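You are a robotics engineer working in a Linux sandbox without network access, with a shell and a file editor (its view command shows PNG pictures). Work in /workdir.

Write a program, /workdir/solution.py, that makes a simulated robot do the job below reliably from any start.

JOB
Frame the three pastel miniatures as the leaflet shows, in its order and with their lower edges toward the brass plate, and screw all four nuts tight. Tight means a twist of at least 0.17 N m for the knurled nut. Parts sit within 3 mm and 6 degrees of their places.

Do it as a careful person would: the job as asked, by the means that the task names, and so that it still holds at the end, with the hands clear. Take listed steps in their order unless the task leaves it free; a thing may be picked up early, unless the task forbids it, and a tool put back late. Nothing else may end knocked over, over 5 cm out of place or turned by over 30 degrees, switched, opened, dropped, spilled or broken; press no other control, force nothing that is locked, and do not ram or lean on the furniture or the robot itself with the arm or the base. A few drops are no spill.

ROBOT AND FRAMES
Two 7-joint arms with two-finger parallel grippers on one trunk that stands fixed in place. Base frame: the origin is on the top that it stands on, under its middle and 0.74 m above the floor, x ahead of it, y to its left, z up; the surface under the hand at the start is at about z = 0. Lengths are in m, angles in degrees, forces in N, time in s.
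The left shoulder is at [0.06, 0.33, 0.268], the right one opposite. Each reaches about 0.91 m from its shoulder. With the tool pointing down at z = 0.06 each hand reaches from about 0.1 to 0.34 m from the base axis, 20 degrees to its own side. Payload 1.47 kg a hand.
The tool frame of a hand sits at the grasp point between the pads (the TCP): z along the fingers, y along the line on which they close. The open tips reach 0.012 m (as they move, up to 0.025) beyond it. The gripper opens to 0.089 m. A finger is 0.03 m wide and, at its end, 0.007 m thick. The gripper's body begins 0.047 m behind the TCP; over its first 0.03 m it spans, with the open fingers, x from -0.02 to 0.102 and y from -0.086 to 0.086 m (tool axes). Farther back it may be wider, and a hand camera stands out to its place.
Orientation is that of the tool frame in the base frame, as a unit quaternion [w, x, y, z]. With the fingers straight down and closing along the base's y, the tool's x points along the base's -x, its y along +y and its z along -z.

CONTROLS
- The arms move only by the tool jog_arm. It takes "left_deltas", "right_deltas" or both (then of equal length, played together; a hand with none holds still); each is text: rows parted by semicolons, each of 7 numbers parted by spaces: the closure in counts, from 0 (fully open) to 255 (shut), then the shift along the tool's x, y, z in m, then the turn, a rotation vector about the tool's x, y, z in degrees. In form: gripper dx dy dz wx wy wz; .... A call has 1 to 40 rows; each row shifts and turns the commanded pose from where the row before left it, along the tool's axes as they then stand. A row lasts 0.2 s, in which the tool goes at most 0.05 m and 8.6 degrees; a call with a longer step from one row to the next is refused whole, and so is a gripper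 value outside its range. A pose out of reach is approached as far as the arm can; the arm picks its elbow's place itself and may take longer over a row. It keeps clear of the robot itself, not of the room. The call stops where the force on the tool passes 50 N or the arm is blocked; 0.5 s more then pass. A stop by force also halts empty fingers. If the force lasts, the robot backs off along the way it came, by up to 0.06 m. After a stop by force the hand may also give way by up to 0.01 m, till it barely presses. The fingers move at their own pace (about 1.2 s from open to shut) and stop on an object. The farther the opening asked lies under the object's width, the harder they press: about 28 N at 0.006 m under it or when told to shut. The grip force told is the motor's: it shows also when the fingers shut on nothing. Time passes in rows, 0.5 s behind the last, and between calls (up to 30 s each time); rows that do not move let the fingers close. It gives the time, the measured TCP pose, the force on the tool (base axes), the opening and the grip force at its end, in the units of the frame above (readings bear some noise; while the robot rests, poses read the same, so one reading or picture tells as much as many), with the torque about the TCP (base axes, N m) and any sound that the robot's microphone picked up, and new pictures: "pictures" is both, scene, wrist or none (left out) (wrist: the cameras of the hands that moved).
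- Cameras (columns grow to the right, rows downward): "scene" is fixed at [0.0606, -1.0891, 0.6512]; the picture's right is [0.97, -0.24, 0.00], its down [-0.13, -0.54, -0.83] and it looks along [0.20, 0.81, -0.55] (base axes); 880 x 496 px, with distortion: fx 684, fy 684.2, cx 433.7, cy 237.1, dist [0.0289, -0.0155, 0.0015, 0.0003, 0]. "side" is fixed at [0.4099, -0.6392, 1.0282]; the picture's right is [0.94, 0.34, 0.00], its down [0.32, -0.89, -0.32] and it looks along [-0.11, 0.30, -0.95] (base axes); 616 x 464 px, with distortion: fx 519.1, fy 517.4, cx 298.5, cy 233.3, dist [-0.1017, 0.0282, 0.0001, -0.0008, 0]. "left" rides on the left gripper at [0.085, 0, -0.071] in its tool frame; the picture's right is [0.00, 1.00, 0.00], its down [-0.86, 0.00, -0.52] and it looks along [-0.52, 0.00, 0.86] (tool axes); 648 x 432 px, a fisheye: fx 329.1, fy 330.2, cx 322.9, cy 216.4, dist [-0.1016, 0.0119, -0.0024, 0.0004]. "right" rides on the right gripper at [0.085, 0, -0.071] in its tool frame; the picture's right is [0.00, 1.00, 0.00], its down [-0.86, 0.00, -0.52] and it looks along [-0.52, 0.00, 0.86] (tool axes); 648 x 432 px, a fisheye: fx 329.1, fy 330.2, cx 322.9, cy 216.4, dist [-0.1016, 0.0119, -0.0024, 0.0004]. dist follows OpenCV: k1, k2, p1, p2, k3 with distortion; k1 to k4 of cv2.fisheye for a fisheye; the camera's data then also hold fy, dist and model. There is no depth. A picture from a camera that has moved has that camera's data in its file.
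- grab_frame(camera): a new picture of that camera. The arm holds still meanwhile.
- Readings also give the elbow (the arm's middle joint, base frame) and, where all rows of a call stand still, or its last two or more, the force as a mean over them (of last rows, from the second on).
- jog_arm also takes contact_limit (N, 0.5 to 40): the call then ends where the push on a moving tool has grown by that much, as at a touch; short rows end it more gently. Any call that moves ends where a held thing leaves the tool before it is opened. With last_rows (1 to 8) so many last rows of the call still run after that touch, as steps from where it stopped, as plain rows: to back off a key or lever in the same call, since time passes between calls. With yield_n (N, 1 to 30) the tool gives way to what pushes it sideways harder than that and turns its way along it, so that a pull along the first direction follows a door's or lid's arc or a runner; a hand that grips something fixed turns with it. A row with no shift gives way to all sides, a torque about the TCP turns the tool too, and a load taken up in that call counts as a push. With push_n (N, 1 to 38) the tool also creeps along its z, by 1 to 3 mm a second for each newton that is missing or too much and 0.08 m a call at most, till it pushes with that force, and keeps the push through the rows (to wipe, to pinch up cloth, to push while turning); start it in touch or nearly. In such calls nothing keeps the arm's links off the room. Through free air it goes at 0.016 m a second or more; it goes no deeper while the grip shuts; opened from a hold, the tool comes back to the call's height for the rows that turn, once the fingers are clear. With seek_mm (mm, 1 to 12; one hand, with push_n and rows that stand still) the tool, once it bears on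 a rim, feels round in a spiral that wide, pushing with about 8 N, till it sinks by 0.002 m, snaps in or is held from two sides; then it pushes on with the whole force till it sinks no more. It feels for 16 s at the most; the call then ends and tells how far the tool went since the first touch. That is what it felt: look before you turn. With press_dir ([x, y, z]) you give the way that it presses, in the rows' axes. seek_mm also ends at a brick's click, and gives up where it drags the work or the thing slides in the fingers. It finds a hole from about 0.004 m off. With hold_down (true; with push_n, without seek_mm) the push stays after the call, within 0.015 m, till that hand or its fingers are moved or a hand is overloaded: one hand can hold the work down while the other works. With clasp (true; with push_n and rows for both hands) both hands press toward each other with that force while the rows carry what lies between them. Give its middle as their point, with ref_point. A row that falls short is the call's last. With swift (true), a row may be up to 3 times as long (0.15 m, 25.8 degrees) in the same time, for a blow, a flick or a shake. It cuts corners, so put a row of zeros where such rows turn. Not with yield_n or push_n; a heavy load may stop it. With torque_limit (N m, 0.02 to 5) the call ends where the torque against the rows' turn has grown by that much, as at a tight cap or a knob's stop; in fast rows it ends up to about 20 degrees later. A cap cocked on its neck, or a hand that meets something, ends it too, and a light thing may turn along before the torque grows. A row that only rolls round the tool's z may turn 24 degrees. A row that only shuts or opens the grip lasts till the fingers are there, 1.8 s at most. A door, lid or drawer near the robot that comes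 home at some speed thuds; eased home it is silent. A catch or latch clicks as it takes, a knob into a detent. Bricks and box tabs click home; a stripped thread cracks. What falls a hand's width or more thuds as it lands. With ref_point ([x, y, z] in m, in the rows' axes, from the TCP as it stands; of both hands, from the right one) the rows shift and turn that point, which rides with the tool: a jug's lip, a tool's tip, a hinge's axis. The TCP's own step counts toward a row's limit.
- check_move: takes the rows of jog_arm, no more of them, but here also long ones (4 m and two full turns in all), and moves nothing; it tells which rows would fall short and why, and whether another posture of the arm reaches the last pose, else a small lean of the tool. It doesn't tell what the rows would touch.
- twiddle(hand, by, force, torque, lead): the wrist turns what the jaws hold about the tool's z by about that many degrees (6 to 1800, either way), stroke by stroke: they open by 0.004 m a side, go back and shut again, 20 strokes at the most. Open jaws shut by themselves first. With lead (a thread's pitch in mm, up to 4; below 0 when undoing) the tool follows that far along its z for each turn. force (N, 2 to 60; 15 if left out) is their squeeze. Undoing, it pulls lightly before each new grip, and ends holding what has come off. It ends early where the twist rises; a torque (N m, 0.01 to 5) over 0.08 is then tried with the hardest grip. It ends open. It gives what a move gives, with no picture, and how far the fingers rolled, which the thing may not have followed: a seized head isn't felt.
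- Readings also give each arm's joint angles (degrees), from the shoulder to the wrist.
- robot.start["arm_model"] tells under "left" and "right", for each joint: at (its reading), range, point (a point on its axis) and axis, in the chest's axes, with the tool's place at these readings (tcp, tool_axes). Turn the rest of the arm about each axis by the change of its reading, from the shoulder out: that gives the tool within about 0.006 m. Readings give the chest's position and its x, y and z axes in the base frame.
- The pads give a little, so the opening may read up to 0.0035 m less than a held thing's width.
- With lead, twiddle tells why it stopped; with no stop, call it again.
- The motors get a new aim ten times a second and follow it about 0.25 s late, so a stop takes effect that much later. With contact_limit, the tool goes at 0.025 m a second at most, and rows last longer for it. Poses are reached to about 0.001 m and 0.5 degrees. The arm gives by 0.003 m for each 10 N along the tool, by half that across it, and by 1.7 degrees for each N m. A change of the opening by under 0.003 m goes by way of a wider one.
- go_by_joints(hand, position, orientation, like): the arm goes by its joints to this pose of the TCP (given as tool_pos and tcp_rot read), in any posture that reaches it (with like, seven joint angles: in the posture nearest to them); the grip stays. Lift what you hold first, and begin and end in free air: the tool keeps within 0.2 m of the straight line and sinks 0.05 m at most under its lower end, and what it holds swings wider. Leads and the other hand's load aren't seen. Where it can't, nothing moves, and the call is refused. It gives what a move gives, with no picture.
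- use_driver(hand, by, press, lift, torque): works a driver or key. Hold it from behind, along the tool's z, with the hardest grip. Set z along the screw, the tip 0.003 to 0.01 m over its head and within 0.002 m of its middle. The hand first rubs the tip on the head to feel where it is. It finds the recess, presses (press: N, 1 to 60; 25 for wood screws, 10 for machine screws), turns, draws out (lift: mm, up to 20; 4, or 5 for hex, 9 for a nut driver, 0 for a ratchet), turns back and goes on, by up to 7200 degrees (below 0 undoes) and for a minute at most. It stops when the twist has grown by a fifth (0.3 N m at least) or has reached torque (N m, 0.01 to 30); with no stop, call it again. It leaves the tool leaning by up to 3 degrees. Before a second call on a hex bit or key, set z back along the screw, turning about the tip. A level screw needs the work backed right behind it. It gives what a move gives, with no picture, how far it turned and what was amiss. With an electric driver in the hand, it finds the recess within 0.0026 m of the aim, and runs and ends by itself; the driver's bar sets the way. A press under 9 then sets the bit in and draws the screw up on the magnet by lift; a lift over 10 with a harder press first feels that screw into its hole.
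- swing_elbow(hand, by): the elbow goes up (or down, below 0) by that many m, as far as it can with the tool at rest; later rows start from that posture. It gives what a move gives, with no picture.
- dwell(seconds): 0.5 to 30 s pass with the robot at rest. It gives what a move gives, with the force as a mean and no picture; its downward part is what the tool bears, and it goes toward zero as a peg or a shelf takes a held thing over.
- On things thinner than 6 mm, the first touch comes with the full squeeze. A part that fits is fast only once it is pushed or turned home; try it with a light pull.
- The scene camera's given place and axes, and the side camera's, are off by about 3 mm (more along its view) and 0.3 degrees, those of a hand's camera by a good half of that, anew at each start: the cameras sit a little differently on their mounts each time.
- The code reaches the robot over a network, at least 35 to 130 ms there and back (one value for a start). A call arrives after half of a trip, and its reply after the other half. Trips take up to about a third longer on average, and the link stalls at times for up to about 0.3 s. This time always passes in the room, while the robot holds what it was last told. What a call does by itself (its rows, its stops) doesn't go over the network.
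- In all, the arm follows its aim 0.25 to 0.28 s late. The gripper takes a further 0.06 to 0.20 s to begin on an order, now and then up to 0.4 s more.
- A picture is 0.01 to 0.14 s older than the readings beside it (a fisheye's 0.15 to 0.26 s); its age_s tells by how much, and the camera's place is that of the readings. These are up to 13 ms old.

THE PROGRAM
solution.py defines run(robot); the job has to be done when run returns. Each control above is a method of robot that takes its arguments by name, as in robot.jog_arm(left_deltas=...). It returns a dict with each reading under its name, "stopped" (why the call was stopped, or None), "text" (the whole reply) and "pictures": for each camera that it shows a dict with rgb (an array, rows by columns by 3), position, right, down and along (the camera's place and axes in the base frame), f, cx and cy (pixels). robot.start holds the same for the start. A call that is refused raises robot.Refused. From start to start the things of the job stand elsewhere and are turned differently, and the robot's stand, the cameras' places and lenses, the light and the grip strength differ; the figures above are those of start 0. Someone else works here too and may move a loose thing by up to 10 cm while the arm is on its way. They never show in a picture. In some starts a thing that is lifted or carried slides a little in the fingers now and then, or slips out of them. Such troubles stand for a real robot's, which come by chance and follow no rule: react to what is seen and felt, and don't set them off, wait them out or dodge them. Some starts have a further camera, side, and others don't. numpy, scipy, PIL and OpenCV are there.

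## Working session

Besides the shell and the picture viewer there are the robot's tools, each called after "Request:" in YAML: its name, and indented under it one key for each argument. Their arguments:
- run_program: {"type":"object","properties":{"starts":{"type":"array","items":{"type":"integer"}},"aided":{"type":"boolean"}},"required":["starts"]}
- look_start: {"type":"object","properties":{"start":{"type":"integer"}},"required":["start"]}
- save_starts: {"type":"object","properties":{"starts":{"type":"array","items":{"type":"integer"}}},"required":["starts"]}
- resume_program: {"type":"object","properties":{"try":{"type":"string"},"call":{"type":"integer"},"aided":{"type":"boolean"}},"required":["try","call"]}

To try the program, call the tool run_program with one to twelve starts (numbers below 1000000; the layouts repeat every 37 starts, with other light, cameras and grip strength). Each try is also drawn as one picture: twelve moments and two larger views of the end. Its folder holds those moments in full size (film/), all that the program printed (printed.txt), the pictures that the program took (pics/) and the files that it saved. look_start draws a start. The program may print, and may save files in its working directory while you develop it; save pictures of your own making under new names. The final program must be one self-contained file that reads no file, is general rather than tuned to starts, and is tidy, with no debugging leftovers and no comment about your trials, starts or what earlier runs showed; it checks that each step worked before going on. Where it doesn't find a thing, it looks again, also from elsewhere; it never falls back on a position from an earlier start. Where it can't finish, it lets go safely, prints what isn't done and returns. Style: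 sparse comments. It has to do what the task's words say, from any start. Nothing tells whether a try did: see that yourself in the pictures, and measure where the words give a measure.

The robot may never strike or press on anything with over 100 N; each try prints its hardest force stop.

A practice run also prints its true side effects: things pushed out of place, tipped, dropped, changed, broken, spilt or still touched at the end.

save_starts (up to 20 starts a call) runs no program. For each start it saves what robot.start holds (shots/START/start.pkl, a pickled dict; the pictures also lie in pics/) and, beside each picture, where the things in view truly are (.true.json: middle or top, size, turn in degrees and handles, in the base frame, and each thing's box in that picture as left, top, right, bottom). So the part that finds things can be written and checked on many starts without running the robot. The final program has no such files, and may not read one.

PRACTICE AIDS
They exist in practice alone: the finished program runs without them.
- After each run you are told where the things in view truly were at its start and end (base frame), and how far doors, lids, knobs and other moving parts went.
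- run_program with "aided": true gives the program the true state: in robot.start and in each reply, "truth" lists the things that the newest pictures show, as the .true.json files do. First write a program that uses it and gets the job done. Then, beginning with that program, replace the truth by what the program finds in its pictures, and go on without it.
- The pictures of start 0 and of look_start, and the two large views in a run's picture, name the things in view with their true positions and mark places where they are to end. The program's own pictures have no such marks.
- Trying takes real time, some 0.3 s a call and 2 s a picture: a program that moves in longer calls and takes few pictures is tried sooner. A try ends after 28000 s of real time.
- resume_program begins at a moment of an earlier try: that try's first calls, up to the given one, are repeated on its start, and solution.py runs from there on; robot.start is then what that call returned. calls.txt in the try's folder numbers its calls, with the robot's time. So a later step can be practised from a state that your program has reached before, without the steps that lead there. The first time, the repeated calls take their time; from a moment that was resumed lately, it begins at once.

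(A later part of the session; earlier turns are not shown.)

View /workdir/v/a.png

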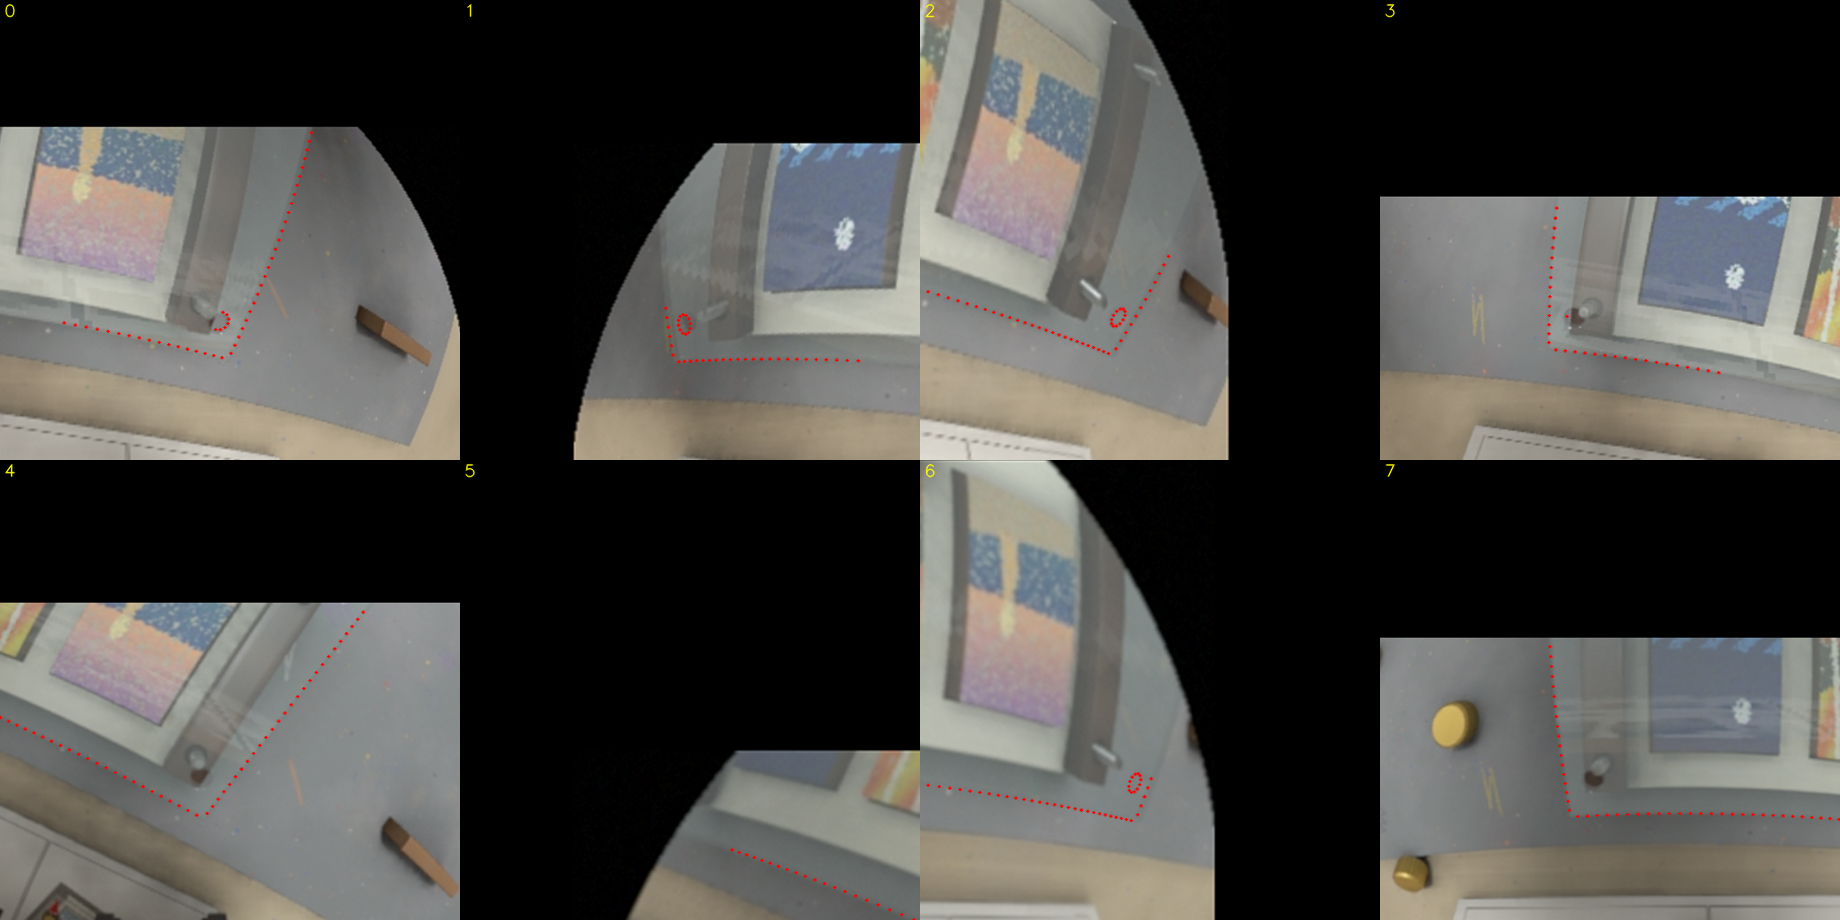

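```bash
cd /workdir && wc -l dev/*.py && cat dev/p0_head.py dev/p1_geom.py dev/p2_kin.py dev/p3_cam.py
```

```text
     9 dev/aid.py
    36 dev/base0.py
    81 dev/dbg.py
    14 dev/e6.py
    41 dev/e7.py
    41 dev/e8.py
     8 dev/e9.py
    73 dev/lib.py
    18 dev/mont.py
    25 dev/p0_head.py
   132 dev/p1_geom.py
   134 dev/p2_kin.py
    67 dev/p3_cam.py
   236 dev/p4_fit.py
    73 dev/p5_parts.py
   211 dev/p6_hand.py
   191 dev/p7_bench.py
   270 dev/p8_handle.py
   189 dev/p9_job.py
     7 dev/rectfn.py
    46 dev/t_ba.py
    13 dev/t_ba2.py
     7 dev/t_clr.py
    14 dev/t_kin.py
    27 dev/t_m.py
    27 dev/t_mast.py
    39 dev/t_pane.py
    35 dev/t_plan.py
    16 dev/t_rect.py
  2080 total
"""Frames three miniatures: sets them into their windows, adds the spacer bars and the pane, tightens the nuts."""
import copy
import itertools

import cv2
import numpy as np
from scipy.spatial.transform import Rotation

X, Y, Z = np.eye(3)

# Lengths in m, angles in degrees. A part's origin is the middle of its top face, with x across it and y
# toward its upper edge. The frame's origin is on its mat: x along the windows, y away from the brass plate.
SIZE = {"miniature": (0.054, 0.076, 0.011), "bar": (0.018, 0.116, 0.013),
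        "nut": (0.025, 0.025, 0.016), "pane": (0.26, 0.12, 0.004), "frame": (0.26, 0.12, 0.015)}
ORDER = ("sunset", "birch", "moonlight")
BOARD_TOP, MAT_TOP, REST_TOP, STUD_TOP = 0.010, 0.025, 0.038, 0.050
WINDOW_X, WINDOW_Y, WINDOW_HALF, WINDOW_DEPTH = (-0.072, 0.0, 0.072), 0.004, (0.029, 0.040), 0.003
STUDS = np.array([[-0.119, -0.045], [0.119, 0.045], [0.119, -0.045], [-0.119, 0.045]])
BOARD_MIDDLE, BOARD_HALF = np.array([0, -0.055]), np.array([0.38, 0.15])
PANE_STAND = (-0.275, -0.055)
OPEN = 0.0889


class Trouble(Exception):
    """A step did not go as planned; whoever catches it looks again."""


# ---------------------------------------------------------------- geometry

def unit(v):
    v = np.asarray(v, float)
    return v / np.maximum(np.linalg.norm(v, axis=-1, keepdims=True), 1e-12)


def rot(axis, degrees):
    return cv2.Rodrigues(unit(axis) * np.radians(degrees))[0]


def rotvec(R):
    return Rotation.from_matrix(R).as_rotvec()


def from_axes(x, y, z):
    return Rotation.from_matrix(np.c_[x, y, z]).as_matrix()


def pose(p=(0, 0, 0), R=None):
    T = np.eye(4)
    T[:3, 3] = p
    if R is not None:
        T[:3, :3] = R
    return T


def inv(T):
    return pose(-T[:3, :3].T @ T[:3, 3], T[:3, :3].T)


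def apply(T, points):
    return np.asarray(points, float) @ T[:3, :3].T + T[:3, 3]


def twist(x):
    return pose(x[:3], cv2.Rodrigues(np.array(x[3:6], float))[0])


def shifted(T, d):
    return pose(d) @ T


def raised(T, height):
    return shifted(T, height * Z)


def turned_about(point, axis, degrees):
    return pose(point, rot(axis, degrees)) @ pose(-np.asarray(point, float))


def heading(v):
    return np.degrees(np.arctan2(v[1], v[0]))


def wrapped(degrees):
    return (degrees + 180) % 360 - 180


def tilt_of(T):
    return np.degrees(np.arccos(np.clip(T[2, 2], -1, 1)))


def level(T, z):
    return pose([T[0, 3], T[1, 3], z], rot(Z, heading(T[:3, 0])))


def gap(A, B):
    return np.linalg.norm(A[:3, 3] - B[:3, 3]), np.degrees(np.linalg.norm(rotvec(A[:3, :3].T @ B[:3, :3])))


def between(A, B, share):
    turn = rotvec(A[:3, :3].T @ B[:3, :3])
    return pose(A[:3, 3] + share * (B[:3, 3] - A[:3, 3]), A[:3, :3] @ cv2.Rodrigues(share * turn)[0])


def downward(yaw):
    """Tool pointing down with its camera toward the given heading."""
    return rot(Z, yaw) @ np.diag([1.0, -1.0, -1.0])


def sheet(T, half_x, half_y, step):
    """Grid of points on the xy plane of T: the first index runs along x, the second along y."""
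    x, y = (np.arange(-round(h / step), round(h / step) + 1) * step for h in (half_x, half_y))
    return apply(T, np.stack(np.broadcast_arrays(x[:, None], y[None, :], 0.0), -1))


def capsule(a, b, radius, n):
    """Balls, as rows of x, y, z, radius, from a to b."""
    return np.c_[np.linspace(a, b, n), np.full(n, radius)]


def placed(T, balls):
    return np.c_[apply(T, balls[:, :3]), balls[:, 3]]


def box(T, size):
    """A box that hangs from the top face at T."""
    half = np.array(size) / 2
    return inv(T @ pose([0, 0, -half[2]])), half


def block(T, low, high):
    low, high = np.array(low, float), np.array(high, float)
    return inv(T @ pose((low + high) / 2)), (high - low) / 2


def in_boxes(points, boxes):
    """The points in each box's own axes, and the boxes' half sizes."""
    back, half = (np.array(column) for column in zip(*boxes))
    return points @ back[:, :3, :3].transpose(0, 2, 1) + back[:, None, :3, 3], half[:, None]


def room_to_boxes(balls, boxes):
    local, half = in_boxes(balls[:, :3], boxes)
    d = np.abs(local) - half
    return (np.linalg.norm(np.maximum(d, 0), axis=2) + np.minimum(d.max(2), 0) - balls[:, 3]).min()


def room_to_balls(a, b):
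    squares = (a[:, :3] ** 2).sum(1)[:, None] + (b[:, :3] ** 2).sum(1) - 2 * a[:, :3] @ b[:, :3].T
    return (np.sqrt(np.maximum(squares, 0)) - a[:, None, 3] - b[:, 3]).min()


def behind(eye, points, boxes):
    local, half = in_boxes(np.vstack([eye, points]), boxes)
    way = local[:, 1:] - local[:, :1] + 1e-12
    ends = np.stack([(-half - local[:, :1]) / way, (half - local[:, :1]) / way])
    enter, leave = ends.min(0).max(2), ends.max(0).min(2)
    return ((enter < leave) & (enter < 0.995) & (leave > 0)).any(0)


# ---------------------------------------------------------------- the robot's shape

class Chain:
    def __init__(self, model, chest):
        self.at = np.radians(model["at"])
        self.low, self.high = (np.radians(model["range"]) + [0.05, -0.05]).T
        self.points = apply(chest, model["point"])
        self.axes = unit(np.array(model["axis"]) @ chest[:3, :3].T)
        self.tool = chest @ pose(model["tcp"], from_axes(*model["tool_axes"]))
        self.cross = np.array([np.cross(np.eye(3), a) for a in self.axes])
        self.square = self.cross @ self.cross
        self.shoulder = self.points[0]
        self.mirror = np.sign(self.axes[0][2])

    def forward(self, q):
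        d = (q - self.at)[:, None, None]
        steps = np.tile(np.eye(4), (7, 1, 1))
        steps[:, :3, :3] += np.sin(d) * self.cross + (1 - np.cos(d)) * self.square
        steps[:, :3, 3] = self.points - np.einsum("nij,nj->ni", steps[:, :3, :3], self.points)
        for i in range(1, 7):
            steps[i] = steps[i - 1] @ steps[i]
        points = np.einsum("nij,nj->ni", steps[:, :3, :3], self.points) + steps[:, :3, 3]
        return steps[6] @ self.tool, points, np.einsum("nij,nj->ni", steps[:, :3, :3], self.axes)

    def solve(self, T, seed):
        q, best = np.clip(seed, self.low, self.high), []
        for _ in range(40):
            now, points, axes = self.forward(q)
            e = np.r_[T[:3, 3] - now[:3, 3], 0.3 * cv2.Rodrigues(T[:3, :3] @ now[:3, :3].T)[0].ravel()]
            best.append(np.linalg.norm(e))
            if best[-1] < 3e-4:
                return q
            if len(best) > 6 and best[-1] > 0.85 * best[-6]:
                break
            J = np.vstack([np.cross(axes, now[:3, 3] - points).T, 0.3 * axes.T])
            for _ in range(2):
                step = J.T @ np.linalg.solve(J @ J.T + (1e-5 + 0.02 * best[-1]) * np.eye(6), e)
                stuck = (q + step < self.low) | (q + step > self.high)
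                if not stuck.any():
                    break
                J = J * np.where(stuck, 0.05, 1)
            q = np.clip(q + step / max(1, np.abs(step).max() / 0.5), self.low, self.high)
        return None

    def seeds(self, T):
        """Joint angles to start a search from: the elbow up first, then swung aside."""
        wrist = T[:3, 3] - 0.27 * T[:3, 2] - self.shoulder
        if not 0.15 < np.linalg.norm(wrist) < 0.76:
            return
        ahead, span = heading(wrist), np.hypot(*wrist[:2])
        for elbow, bent in itertools.product((0, 30, -30, 60, -60, 90, -90), (1, -1)):
            q = np.radians([self.mirror * ahead - 0.5 * elbow, np.interp(span, [0.2, 0.45, 0.7], [-5, 15, 60]), elbow,
                            np.interp(span, [0.2, 0.5, 0.7], [165, 125, 70]), 0, 0, 0])
            straight, _, axes = self.forward(q)
            bend = bent * np.cross(axes[5], straight[:3, 2])
            q[4] = np.arctan2(np.cross(axes[4], bend) @ T[:3, 2], bend @ T[:3, 2])
            if abs(q[4]) > 2.1:
                continue
            q[5] = bent * np.arccos(np.clip(straight[:3, 2] @ T[:3, 2], -1, 1))
            R = self.forward(q)[0][:3, :3].T @ T[:3, :3]
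            q[6] = self.mirror * np.arctan2(R[1, 0] - R[0, 1], R[0, 0] + R[1, 1])
            yield q

    def arcs(self, A, B):
        """Runs of tool poses from A to B that swing round the shoulder and turn mainly about the vertical."""
        foot, turn = self.shoulder * [1, 1, 0], Rotation.from_matrix(B[:3, :3] @ A[:3, :3].T).as_quat()
        ends = np.array([[np.hypot(*p[:2]), heading(p), p[2]] for p in (A[:3, 3] - foot, B[:3, 3] - foot)])
        swing = ends[1, 1] - ends[0, 1]
        twisted = wrapped(2 * np.degrees(np.arctan2(turn[2], turn[3])) - swing)
        for (wider, higher), roll in itertools.product(((0, 0), (0, 0.05), (0.08, 0.03), (-0.08, 0.05), (0, 0.12)),
                                                       (twisted, twisted - np.copysign(360, twisted))):
            n = int(max(abs(swing + roll) / 14, abs(roll) / 14, abs(swing) / 6, gap(A, B)[0] / 0.035, 6))
            tipping, run = pose(R=rot(Z, -swing - roll) @ B[:3, :3]), []
            for share in np.arange(1, n) / n:
                bow = min(1, 4 * share, 4 - 4 * share)
                span, bearing, z = ends[0] + share * (ends[1] - ends[0]) + [bow * wider, 0, bow * higher]
                run.append(pose(foot + rot(Z, bearing) @ [span, 0, z],
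                                rot(Z, share * (swing + roll)) @ between(A, tipping, share)[:3, :3]))
            yield run + [B]

    def balls(self, q):
        """The links from the foot to the wrist."""
        T, p, a = self.forward(q)
        up, fore, side = unit(p[2] - p[1]), self.mirror * a[4], self.mirror * a
        wrist = p[6] - T[:3, 2] * (T[:3, 2] @ (p[6] - p[5]))
        bend = p[5] - 0.19 * fore
        ends = np.array([p[0] - 0.26 * Z, p[0], p[1], p[1] + 0.06 * side[1], p[1] + 0.06 * side[1] + 0.07 * up, p[2],
                         p[3], p[3] - 0.07 * side[3], p[3] - 0.07 * side[3], bend, bend, p[5] - 0.045 * side[5],
                         p[5], wrist, wrist, T[:3, 3] - 0.16 * T[:3, 2]])
        link = LINKS[:, 0].astype(int)
        return T, np.c_[ends[2 * link] + LINKS[:, 1:2] * (ends[2 * link + 1] - ends[2 * link]), LINKS[:, 2]]


LINKS = np.array([(link, share, radius) for link, (radius, n) in enumerate(
    [(0.055, 7), (0.062, 2), (0.06, 5), (0.058, 2), (0.055, 4), (0.045, 6), (0.046, 3), (0.043, 3)])
    for share in np.linspace(0, 1, n)])
MAST = np.vstack([capsule([0, 0, 0.1], [-0.155, 0, 0.72], 0.022, 22), [[0.012, 0, 0.01, 0.052], [-0.1, 0, 0.9, 0.15]],
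                  capsule([-0.09, 0, 0.09], [0.06, 0, 0.09], 0.035, 6)])
MOUNT = pose([0.085, 0, -0.071], from_axes([0, 1, 0], [-0.8564, 0, -0.5163], [-0.5163, 0, 0.8564]))


def linkage(opening):
    return np.arcsin((np.clip(opening, 0, OPEN) / 2 - 0.009) / 0.055)


def reach(opening):
    """How far the finger tips stand out beyond the TCP."""
    return 0.055 * np.cos(linkage(opening)) - 0.0298


def hand_balls(opening):
    """Fingers, gripper body and camera in the tool frame."""
    tip, pad, knee = reach(opening), opening / 2, linkage(opening) + 0.452
    half = [capsule([-0.0115, pad + 0.0035, tip - back], [0.0115, pad + 0.0035, tip - back], 0.0035, 5)
            for back in (0.0035, 0.009, 0.015)]
    half += [capsule([-0.008, pad + 0.007, tip - back], [0.008, pad + 0.007, tip - back], 0.007, 3)
             for back in (0.024, 0.034)]
    half.append(capsule([-0.008, pad + 0.018, tip - 0.05], [0.008, pad + 0.018, tip - 0.05], 0.011, 2))
    y, z = 0.035 + 0.0503 * np.sin(knee), 0.0503 * np.cos(knee) - 0.0909
    half.append(capsule([-0.01, y, z], [0.01, y, z], 0.0065, 3))
    half.append(capsule([0, 0.016, -0.1], [0, 0.008, -0.15], 0.037, 3))
    half = np.vstack(half)
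    return np.vstack([half, half * [1, -1, 1, 1], capsule([0.089, 0, -0.078], [0.045, 0, -0.14], 0.019, 4),
                      [[0.089, 0.008, -0.075, 0.019], [0.089, -0.008, -0.075, 0.019], [-0.05, 0, -0.15, 0.028]]])


def part_balls(kind):
    w, l, t = SIZE[kind]
    if kind == "nut":
        return np.array([[0.005 * np.cos(a), 0.005 * np.sin(a), -t / 2, t / 2] for a in np.arange(6) * np.pi / 3])
    x, y = (np.linspace(-1, 1, int(np.ceil(s / max(t, 0.02))) + 1) * (s - t) / 2 for s in (w, l))
    return np.array([[a, b, -t / 2, t / 2] for a in x for b in y])


# ---------------------------------------------------------------- cameras

class View:
    def __init__(self, picture, T=None):
        self.rgb = np.ascontiguousarray(picture["rgb"][..., :3]).astype(np.float32)
        given = pose(picture["position"], from_axes(picture["right"], picture["down"], picture["along"]))
        self.T = given if T is None else T
        self.focal = np.array([picture["f"], picture.get("fy", picture["f"])])
        self.middle = np.array([picture["cx"], picture["cy"]])
        self.k = np.r_[picture.get("dist", []), np.zeros(5)]
        self.fisheye = picture.get("model") == "fisheye"
        self.usable = np.zeros(self.rgb.shape[:2], np.uint8)
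        self.usable[3:-3, 3:-3] = 1
        if self.fisheye:
            rows, columns = np.indices(self.usable.shape)
            self.usable[np.hypot(columns - self.middle[0], rows - self.middle[1]) > 0.92 * self.focal[0]] = 0
            self.usable[rows > self.middle[1] + 0.51 * self.focal[1]] = 0

    @property
    def eye(self):
        return self.T[:3, 3]

    def project(self, points):
        c, k = (np.asarray(points, float) - self.eye) @ self.T[:3, :3], self.k
        r = np.maximum(np.hypot(c[..., 0], c[..., 1]), 1e-9)
        angle = np.arctan2(r, c[..., 2])
        if self.fisheye:
            t = np.minimum(angle, 1.4)
            flat = c[..., :2] * (t * np.polyval([k[3], k[2], k[1], k[0], 1], t * t) / r)[..., None]
        else:
            flat = c[..., :2] * (np.tan(np.minimum(angle, 0.9)) / r)[..., None]
            x, y = flat[..., 0], flat[..., 1]
            r2 = x * x + y * y
            flat = flat * np.polyval([k[4], k[1], k[0], 1], r2)[..., None] + np.stack(
                [2 * k[2] * x * y + k[3] * (r2 + 2 * x * x), k[2] * (r2 + 2 * y * y) + 2 * k[3] * x * y], -1)
        return flat * self.focal + self.middle

    def sample(self, pixels, image=None):
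        image = self.rgb if image is None else image
        grid = pixels.reshape(len(pixels), -1, 2).astype(np.float32)
        out = cv2.remap(image, grid, None, cv2.INTER_LINEAR, borderMode=cv2.BORDER_CONSTANT)
        return out.reshape(pixels.shape[:-1] + image.shape[2:])

    def shows(self, pixels):
        return self.sample(pixels, self.usable) > 0

    def blank(self, balls):
        """Marks what these balls hide as unusable."""
        way = balls[:, :3] - self.eye
        distance = np.linalg.norm(way, axis=1)
        ahead = (way @ self.T[:3, 2] > 0.2 * distance) & (distance > 1.3 * balls[:, 3])
        across = unit(np.cross(way, self.T[:3, 2] + 1e-3))
        turn = np.linspace(0, 2 * np.pi, 12, endpoint=False)[:, None, None]
        rim = np.cos(turn) * across + np.sin(turn) * np.cross(unit(way), across)
        rim = self.project(balls[:, :3] + rim * (1.05 * balls[:, 3:] + 0.0025))
        for i in np.flatnonzero(ahead):
            cv2.fillConvexPoly(self.usable, np.int32(np.round(rim[:, i])), 0)
        self.usable = cv2.morphologyEx(self.usable, cv2.MORPH_OPEN, np.ones((15, 15), np.uint8))

    def without(self, points):
        """A copy in which the solid that these points span is unusable."""
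        view = copy.copy(self)
        view.usable = self.usable.copy()
        cv2.fillConvexPoly(view.usable, cv2.convexHull(np.int32(np.round(self.project(points)))), 0)
        return view
```

```bash
cd /workdir && cat dev/p4_fit.py dev/p5_parts.py
```

```text
# ---------------------------------------------------------------- fitting outlines to pictures
# An outline maps the eye's place to points on a thing's visible edges, the edges' directions and the way out.

def rectangle(x, y, half_x, half_y, z=0.0, step=0.004):
    rows = []
    for out, along, a, b in ((X, Y, half_x, half_y), (Y, X, half_y, half_x)):
        for side in (1, -1):
            rows += [[[x, y, z] + side * a * out + s * along, along, side * out]
                     for s in np.linspace(0.003 - b, b - 0.003, int(2 * b / step))]
    return np.array(rows)


MAT_EDGES = np.vstack([rectangle(0, 0, *np.array(SIZE["frame"][:2]) / 2, step=0.005)]
                      + [rectangle(x, WINDOW_Y, *WINDOW_HALF, step=0.005) * [[1], [1], [-1]] for x in WINDOW_X]
                      + [rectangle(0, -0.0485, 0.03, 0.0065, 0.0007, 0.003) * [[1], [1], [-1]]])


def mat_outline(eye):
    return MAT_EDGES


LEAFLET_SLOPE = rot(X, 60)
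LEAFLET_EDGES = rectangle(0, 0.1485, 0.21, 0.1485, step=0.006)
LEAFLET_EDGES = LEAFLET_EDGES[LEAFLET_EDGES[:, 0, 1] < 0.2] @ LEAFLET_SLOPE.T


def leaflet_outline(eye):
    return LEAFLET_EDGES


def circle(x, y, z, radius, n=20):
    turn = np.linspace(0, 2 * np.pi, n, endpoint=False)
    out = np.c_[np.cos(turn), np.sin(turn), 0 * turn]
    return np.stack([[x, y, z] + radius * out, np.cross(Z, out), out], 1)


def box_outline(size, marks=()):
    half, edges = np.array(size) / 2, []
    for (a, b, c), sb, sc in itertools.product(((0, 1, 2), (1, 0, 2), (2, 0, 1)), (1, -1), (1, -1)):
        along, out = np.eye(3)[a], sb * np.eye(3)[b] + sc * np.eye(3)[c]
        steps = np.linspace(0.0025 - half[a], half[a] - 0.0025, int(size[a] / (0.003 if size[a] > 0.03 else 0.002)) - 1)
        edges.append((b, sb, c, sc, np.array([[out * half + s * along - half[2] * Z, along, out] for s in steps])))

    def outline(eye):
        e = eye + half[2] * Z
        facing = [(int(sb * e[b] > half[b]) + int(sc * e[c] > half[c]), c == 2 and sc == 1, rows)
                  for b, sb, c, sc, rows in edges]
        return np.vstack([rows for front, top, rows in facing if front == 1 or (front == 2 and top)] + list(marks))
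    return outline


NUT_RIMS = [circle(0, 0, z, radius, 48) for radius, z in ((0.011, 0), (0.0125, -0.002), (0.0125, -0.014),
                                                          (0.0095, -0.016))]


def nut_outline(eye):
    r, out = SIZE["nut"][0] / 2, NUT_RIMS[0][:, 2]
    faces, rows = [Z, 4 * out + 3 * Z, out, 2 * out - 3 * Z, -Z], []
    for i, rim in enumerate(NUT_RIMS):
        before, after = (((eye - rim[:, 0]) * face).sum(1) > 0 for face in faces[i:i + 2])
        edges = np.stack([rim[:, 0], rim[:, 1], unit(faces[i]) + unit(faces[i + 1])], 1)
        rows.append(edges[(before != after) | (before & (i == 0))])
    if np.hypot(*eye[:2]) > 3 * r:
        for side in (1, -1):
            n = rot(Z, heading(eye) + side * np.degrees(np.arccos(r / np.hypot(*eye[:2])))) @ X
            rows.append([[r * n + z * Z, Z, n] for z in np.linspace(-0.003, -0.013, 6)])
    return np.vstack(rows)


OUTLINES = {"miniature": box_outline(SIZE["miniature"]), "nut": nut_outline,
            "bar": box_outline(SIZE["bar"], [circle(0, y, 0, 0.0049) for y in STUDS[:2, 1]])}


PANE_EDGES = np.vstack([rectangle(0, 0, *np.array(SIZE["pane"][:2]) / 2)]
                       + [circle(*stud, 0, 0.0039, 12) * [[1], [1], [-1]] for stud in STUDS])


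def pane_outline(eye):
    return PANE_EDGES


def outline_at(T, outline):
    """The outline of a thing that stands at T."""
    def moved(eye):
        edges = outline(apply(inv(T), eye)) @ T[:3, :3].T
        edges[:, 0] += T[:3, 3]
        return edges
    return moved


def other_colour(inside, outside):
    return np.linalg.norm(inside - outside, axis=-1) / np.sqrt(3)


def whiter_inside(inside, outside):
    return np.maximum(inside[..., 2] - outside[..., 2], 0)


def brighter_inside(inside, outside):
    return np.maximum(inside.mean(-1) - outside.mean(-1), 0)


def veiled_inside(inside, outside):
    return np.maximum((inside - outside) @ [-1.67, 2.33, 0.33], 0)


def find_edges(view, T, outline, contrast, radius, hiders):
    """For each visible outline point: its place, the pixel shift per m of its motion, the contrast across it."""
    edges = outline(apply(inv(T), view.eye))
    points, along, out = apply(T, edges[:, 0]), edges[:, 1] @ T[:3, :3].T, edges[:, 2] @ T[:3, :3].T
    pixels = view.project(points)
    slope = np.stack([view.project(points + 1e-4 * axis) - pixels for axis in np.eye(3)], -1) / 1e-4
    tangent = unit(np.einsum("nij,nj->ni", slope, along))
    normal = tangent[:, ::-1] * [-1, 1]
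    normal *= np.where(np.einsum("ni,nij,nj->n", normal, slope, out) < 0, -1, 1)[:, None]
    seen = view.shows(pixels + 2 * normal) & view.shows(pixels - 2 * normal)
    if hiders:
        seen &= ~behind(view.eye, points, hiders)
    if not seen.any():
        return None
    points, pixels, tangent, normal = points[seen], pixels[seen], tangent[seen], normal[seen]
    offsets = np.arange(-radius - 1, radius + 1.1, 0.5)
    line = pixels[:, None] + offsets[:, None] * normal[:, None]
    profile = sum(view.sample(line + k * tangent[:, None]) for k in (-2, -1, 0, 1, 2)) / 5
    strength = contrast(profile[:, :-4], profile[:, 4:]) * view.shows(line)[:, 2:-2]
    shade = cv2.blur(profile.mean(2), (13, 1), borderType=cv2.BORDER_REPLICATE)[:, 2:-2] + 12
    return points, np.einsum("ni,nij->nj", normal, slope[seen]), offsets[2:-2], strength, shade


def pick_edges(offsets, strength, shade, expected, spread, faint):
    """Offset of the most telling edge near where it is expected, and how far it can be trusted."""
    peak = np.zeros(strength.shape, bool)
    peak[:, 1:-1] = (strength[:, 1:-1] >= strength[:, :-2]) & (strength[:, 1:-1] > strength[:, 2:])
    clear = peak * np.minimum(strength / shade / faint, 2.5) ** 2
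    at = (clear / (1 + ((offsets - expected[:, None]) / spread) ** 2)).argmax(1)
    rows = np.arange(len(at))
    near = np.abs(offsets - offsets[at, None]) < 1.6
    mass = np.maximum(strength - 0.6 * strength[rows, at, None], 0) * near + 1e-9
    return (mass * offsets).sum(1) / mass.sum(1), np.clip(clear[rows, at] - 0.25, 0, 1)


def motion_rows(points, slope, T):
    return np.c_[slope @ T[:3, :3], np.cross(points - T[:3, 3], slope) @ T[:3, :3]]


def settle_edges(J, found, doubt, prior, radius, faint):
    """Least-squares step that lays the outline on the edges found; also the share of it that then lies on one."""
    offsets, strength, shade = found
    step = np.zeros(J.shape[1])
    for spread in np.geomspace(radius, max(0.6, radius / 5), 5):
        offset, trust = pick_edges(offsets, strength, shade, J @ step, spread, faint)
        weight = trust / (1 + ((offset - J @ step) / spread) ** 2) ** 2 / (1 + spread) ** 2
        step = np.linalg.solve(J.T @ (weight[:, None] * J) + np.diag(doubt ** -2.0),
                               J.T @ (weight * offset) + prior / doubt ** 2)
    return step, trust * (np.abs(offset - J @ step) < 1.0)


def fit(views, T, outline, contrast, doubt, radii=(10, 5, 3), hiders=(), faint=0.1):
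    """Moves T onto the thing; doubt is how far it may be off along and about its own axes (m, degrees)."""
    doubt = np.maximum(np.r_[doubt[:3], np.radians(doubt[3:])], 1e-7)
    start, hits = T, np.zeros(1)
    for radius in radii:
        found = [f for f in (find_edges(view, T, outline, contrast, radius, hiders) for view in views) if f]
        if sum(len(f[0]) for f in found) < 12:
            return T, 0.0
        points, slope, strength, shade = (np.concatenate([f[i] for f in found]) for i in (0, 1, 3, 4))
        back = inv(T) @ start
        step, hits = settle_edges(motion_rows(points, slope, T), (found[0][2], strength, shade), doubt,
                                  np.r_[back[:3, 3], rotvec(back[:3, :3])], radius, faint)
        T = T @ twist(step)
    return T, hits.mean()


def fit_frame(views, T, hiders=(), radii=(10, 5, 3)):
    return fit(views, T, mat_outline, brighter_inside, [0.01, 0.01, 0, 0, 0, 5], radii, hiders, 0.2)


def fit_mount(views, frame, mount):
    """Finds the frame, and where the camera sits on its hand, from views all round the frame."""
    doubt = np.r_[0.02, 0.02, [1e-7] * 3, 0.2, [0.002] * 3, [0.005] * 3]
    hits = np.zeros(1)
    for radius in (10, 6, 3, 3):
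        rows, parts = [], []
        for view in views:
            view.T = view.tool @ mount
            found = find_edges(view, frame, mat_outline, brighter_inside, radius, ())
            if found:
                rows.append(np.c_[motion_rows(*found[:2], frame), -motion_rows(*found[:2], view.T)])
                parts.append(found)
        if not parts:
            break
        back = inv(mount) @ MOUNT
        step, hits = settle_edges(np.vstack(rows), (parts[0][2], *(np.vstack([f[i] for f in parts]) for i in (3, 4))),
                                  doubt, np.r_[np.zeros(6), back[:3, 3], rotvec(back[:3, :3])], radius, 0.2)
        frame, mount = frame @ twist(step[:6]), mount @ twist(step[6:])
    return frame, mount, hits.mean()


# ---------------------------------------------------------------- spotting things

def stamp(half, yaw, step):
    """A thing's own x and y at each cell of a square patch in which it lies turned by yaw."""
    cells = sheet(pose(R=rot(Z, -yaw)), half, half, step)
    return cells[..., 0], cells[..., 1]


def correlate(image, kernel):
    return cv2.filter2D(image, -1, kernel.astype(np.float32), borderType=cv2.BORDER_CONSTANT)


def spot_frame(view):
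    """Best match for the white mat with its dark windows and brass plate: pose and likeness."""
    step = 0.005
    ground = sheet(pose([0.5, 0, MAT_TOP]), 0.55, 0.75, step)
    pixels = view.project(ground)
    shown = view.shows(pixels).astype(np.float32)
    image = view.sample(pixels).min(2) / 255 * shown
    best = 0.0, None
    for yaw in range(0, 360, 6):
        x, y = stamp(0.16, yaw, step)
        area = (np.abs(x) < 0.142) & (np.abs(y) < 0.072)
        pattern = np.where((np.abs(x) < 0.13) & (np.abs(y) < 0.06), 1.0, 0.4)
        pattern[(np.abs(np.abs(np.abs(x) - 0.036) - 0.036) < WINDOW_HALF[0])
                & (np.abs(y - WINDOW_Y) < WINDOW_HALF[1])] = 0.2
        pattern[(np.abs(x) < 0.03) & (np.abs(y + 0.049) < 0.0065)] = 0.2
        pattern = (pattern - pattern[area].mean()) / pattern[area].std() * area
        count = np.maximum(correlate(shown, area), 1)
        mean = correlate(image, area) / count
        spread = np.sqrt(np.maximum(correlate(image * image, area) / count - mean * mean, 0) + 0.003)
        likeness = (correlate(image, pattern) - mean * correlate(shown, pattern)) / spread / area.sum()
        at = np.unravel_index(likeness.argmax(), likeness.shape)
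        if likeness[at] > best[0]:
            best = likeness[at], pose(ground[at], rot(Z, yaw))
    return best


# ---------------------------------------------------------------- finding the loose parts
# Redness, yellowness and lightness against the grey board, in bands from a part's upper edge to its lower.
LOOKS = {"sunset": [[0.21, 0.24, 0.26, 0.26, 0.21, -0.12, -0.17, -0.10, 0.10, 0.11],
                    [-0.08, 0.02, 0.14, 0.25, 0.28, -0.19, -0.22, -0.07, 0.22, 0.23],
                    [0.26, 0.30, 0.31, 0.33, 0.31, -0.01, 0.01, 0.10, 0.29, 0.29]],
         "birch": [[0.19, 0.18, 0.20, 0.20, 0.13, 0.03, 0.03, 0.24, 0.30, 0.38],
                   [0.57, 0.59, 0.63, 0.60, 0.40, 0.18, 0.14, 0.37, 0.45, 0.56],
                   [0.16, 0.18, 0.18, 0.16, 0.09, -0.01, -0.07, 0.00, -0.03, -0.16]],
         "moonlight": [[-0.24, -0.24, -0.21, -0.24, -0.25, -0.26, -0.36, -0.23, -0.28, -0.39],
                       [-0.55, -0.56, -0.50, -0.56, -0.59, -0.59, -0.56, -0.33, -0.42, -0.58],
                       [-0.45, -0.44, -0.36, -0.47, -0.50, -0.49, -0.28, 0.02, -0.10, -0.30]],
         "bar": [[0.25], [0.30], [-0.75]], "nut": [[0.17], [0.78], [0.1]]}
PLAY = np.array([0.12, 0.2, 0.7])


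def kind_of(name):
    return "miniature" if name in ORDER else name


def tints(rgb):
    r, g, b = np.moveaxis(np.log(rgb + 6), -1, 0)
    return np.stack([r - g, (r + g) / 2 - b, (r + g + b) / 3], -1)


def expected_tints(name, y):
    bands = np.array(LOOKS[name]).T
    return bands[np.clip(((0.5 - y / SIZE[kind_of(name)][1]) * len(bands)).astype(int), 0, len(bands) - 1)]


def unlike(seen, expected):
    return np.sqrt((((seen - expected) / PLAY) ** 2).sum(-1))


def probes(name):
    """Pairs of points just inside and just outside a part's outline."""
    if name == "nut":
        ring = np.array([rot(Z, a) @ X for a in range(0, 360, 20)])
        return 0.008 * ring, 0.022 * ring
    edges = rectangle(0, 0, *np.array(SIZE[kind_of(name)][:2]) / 2, step=0.003 if name == "bar" else 0.006)
    if name == "bar":
        edges = edges[(edges[:, 2, 0] == 0) | (np.arange(len(edges)) % 3 == 0)]
    return edges[:, 0] - 0.004 * edges[:, 2], edges[:, 0] + 0.007 * edges[:, 2]


def spot_parts(image, shown, ground, name):
    """Places on a map of tints where the part shows: (score, place, yaw), the best first."""
    step = np.linalg.norm(ground[1, 0, :2] - ground[0, 0, :2])
    inner, outer = probes(name)
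    wanted = expected_tints(name, inner[:, 1])
    near = np.min([unlike(image, band) for band in np.unique(wanted, axis=0)], 0) < 1.1
    plain = np.minimum(unlike(image, [0, 0, -0.1]), unlike(image, [0.095, 0.22, 0])) < 0.5
    size = round((0.035 if name in ORDER else 0.012) / step)
    cells = np.argwhere((cv2.blur((near & shown & ~plain).astype(np.float32), (size, size)) > 0.4) & shown)
    cells = cells[::len(cells) // 2500 + 1]
    best, turn = np.full(len(cells), -1.0), np.zeros(len(cells))
    for yaw in {"nut": [0], "bar": range(0, 180, 5)}.get(name, range(0, 360, 8)):
        sides = [tuple(np.moveaxis(np.clip(cells[:, None] + np.round(p @ rot(Z, -yaw) / step).astype(int)[:, :2], 0,
                                           np.array(shown.shape) - 1), -1, 0)) for p in (inner, outer)]
        inside, outside = (unlike(image[side], wanted) for side in sides)
        fits = np.clip(1.6 - inside, -0.5, 1) * shown[sides[0]]
        stands_out = np.clip(outside - inside, -0.5, 0.6) / 0.6 * shown[sides[0]] * shown[sides[1]]
        score = np.minimum(fits.mean(1), 1.25 * stands_out.mean(1))
        turn, best = np.where(score > best, yaw, turn), np.maximum(score, best)
    found = []
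    for i in np.argsort(-best):
        if best[i] < 0.3:
            break
        place = ground[tuple(cells[i])]
        if all(np.linalg.norm(place - other[1]) > (0.02 if name == "nut" else 0.035) for other in found):
            found.append((best[i], place, turn[i]))
    return found
```

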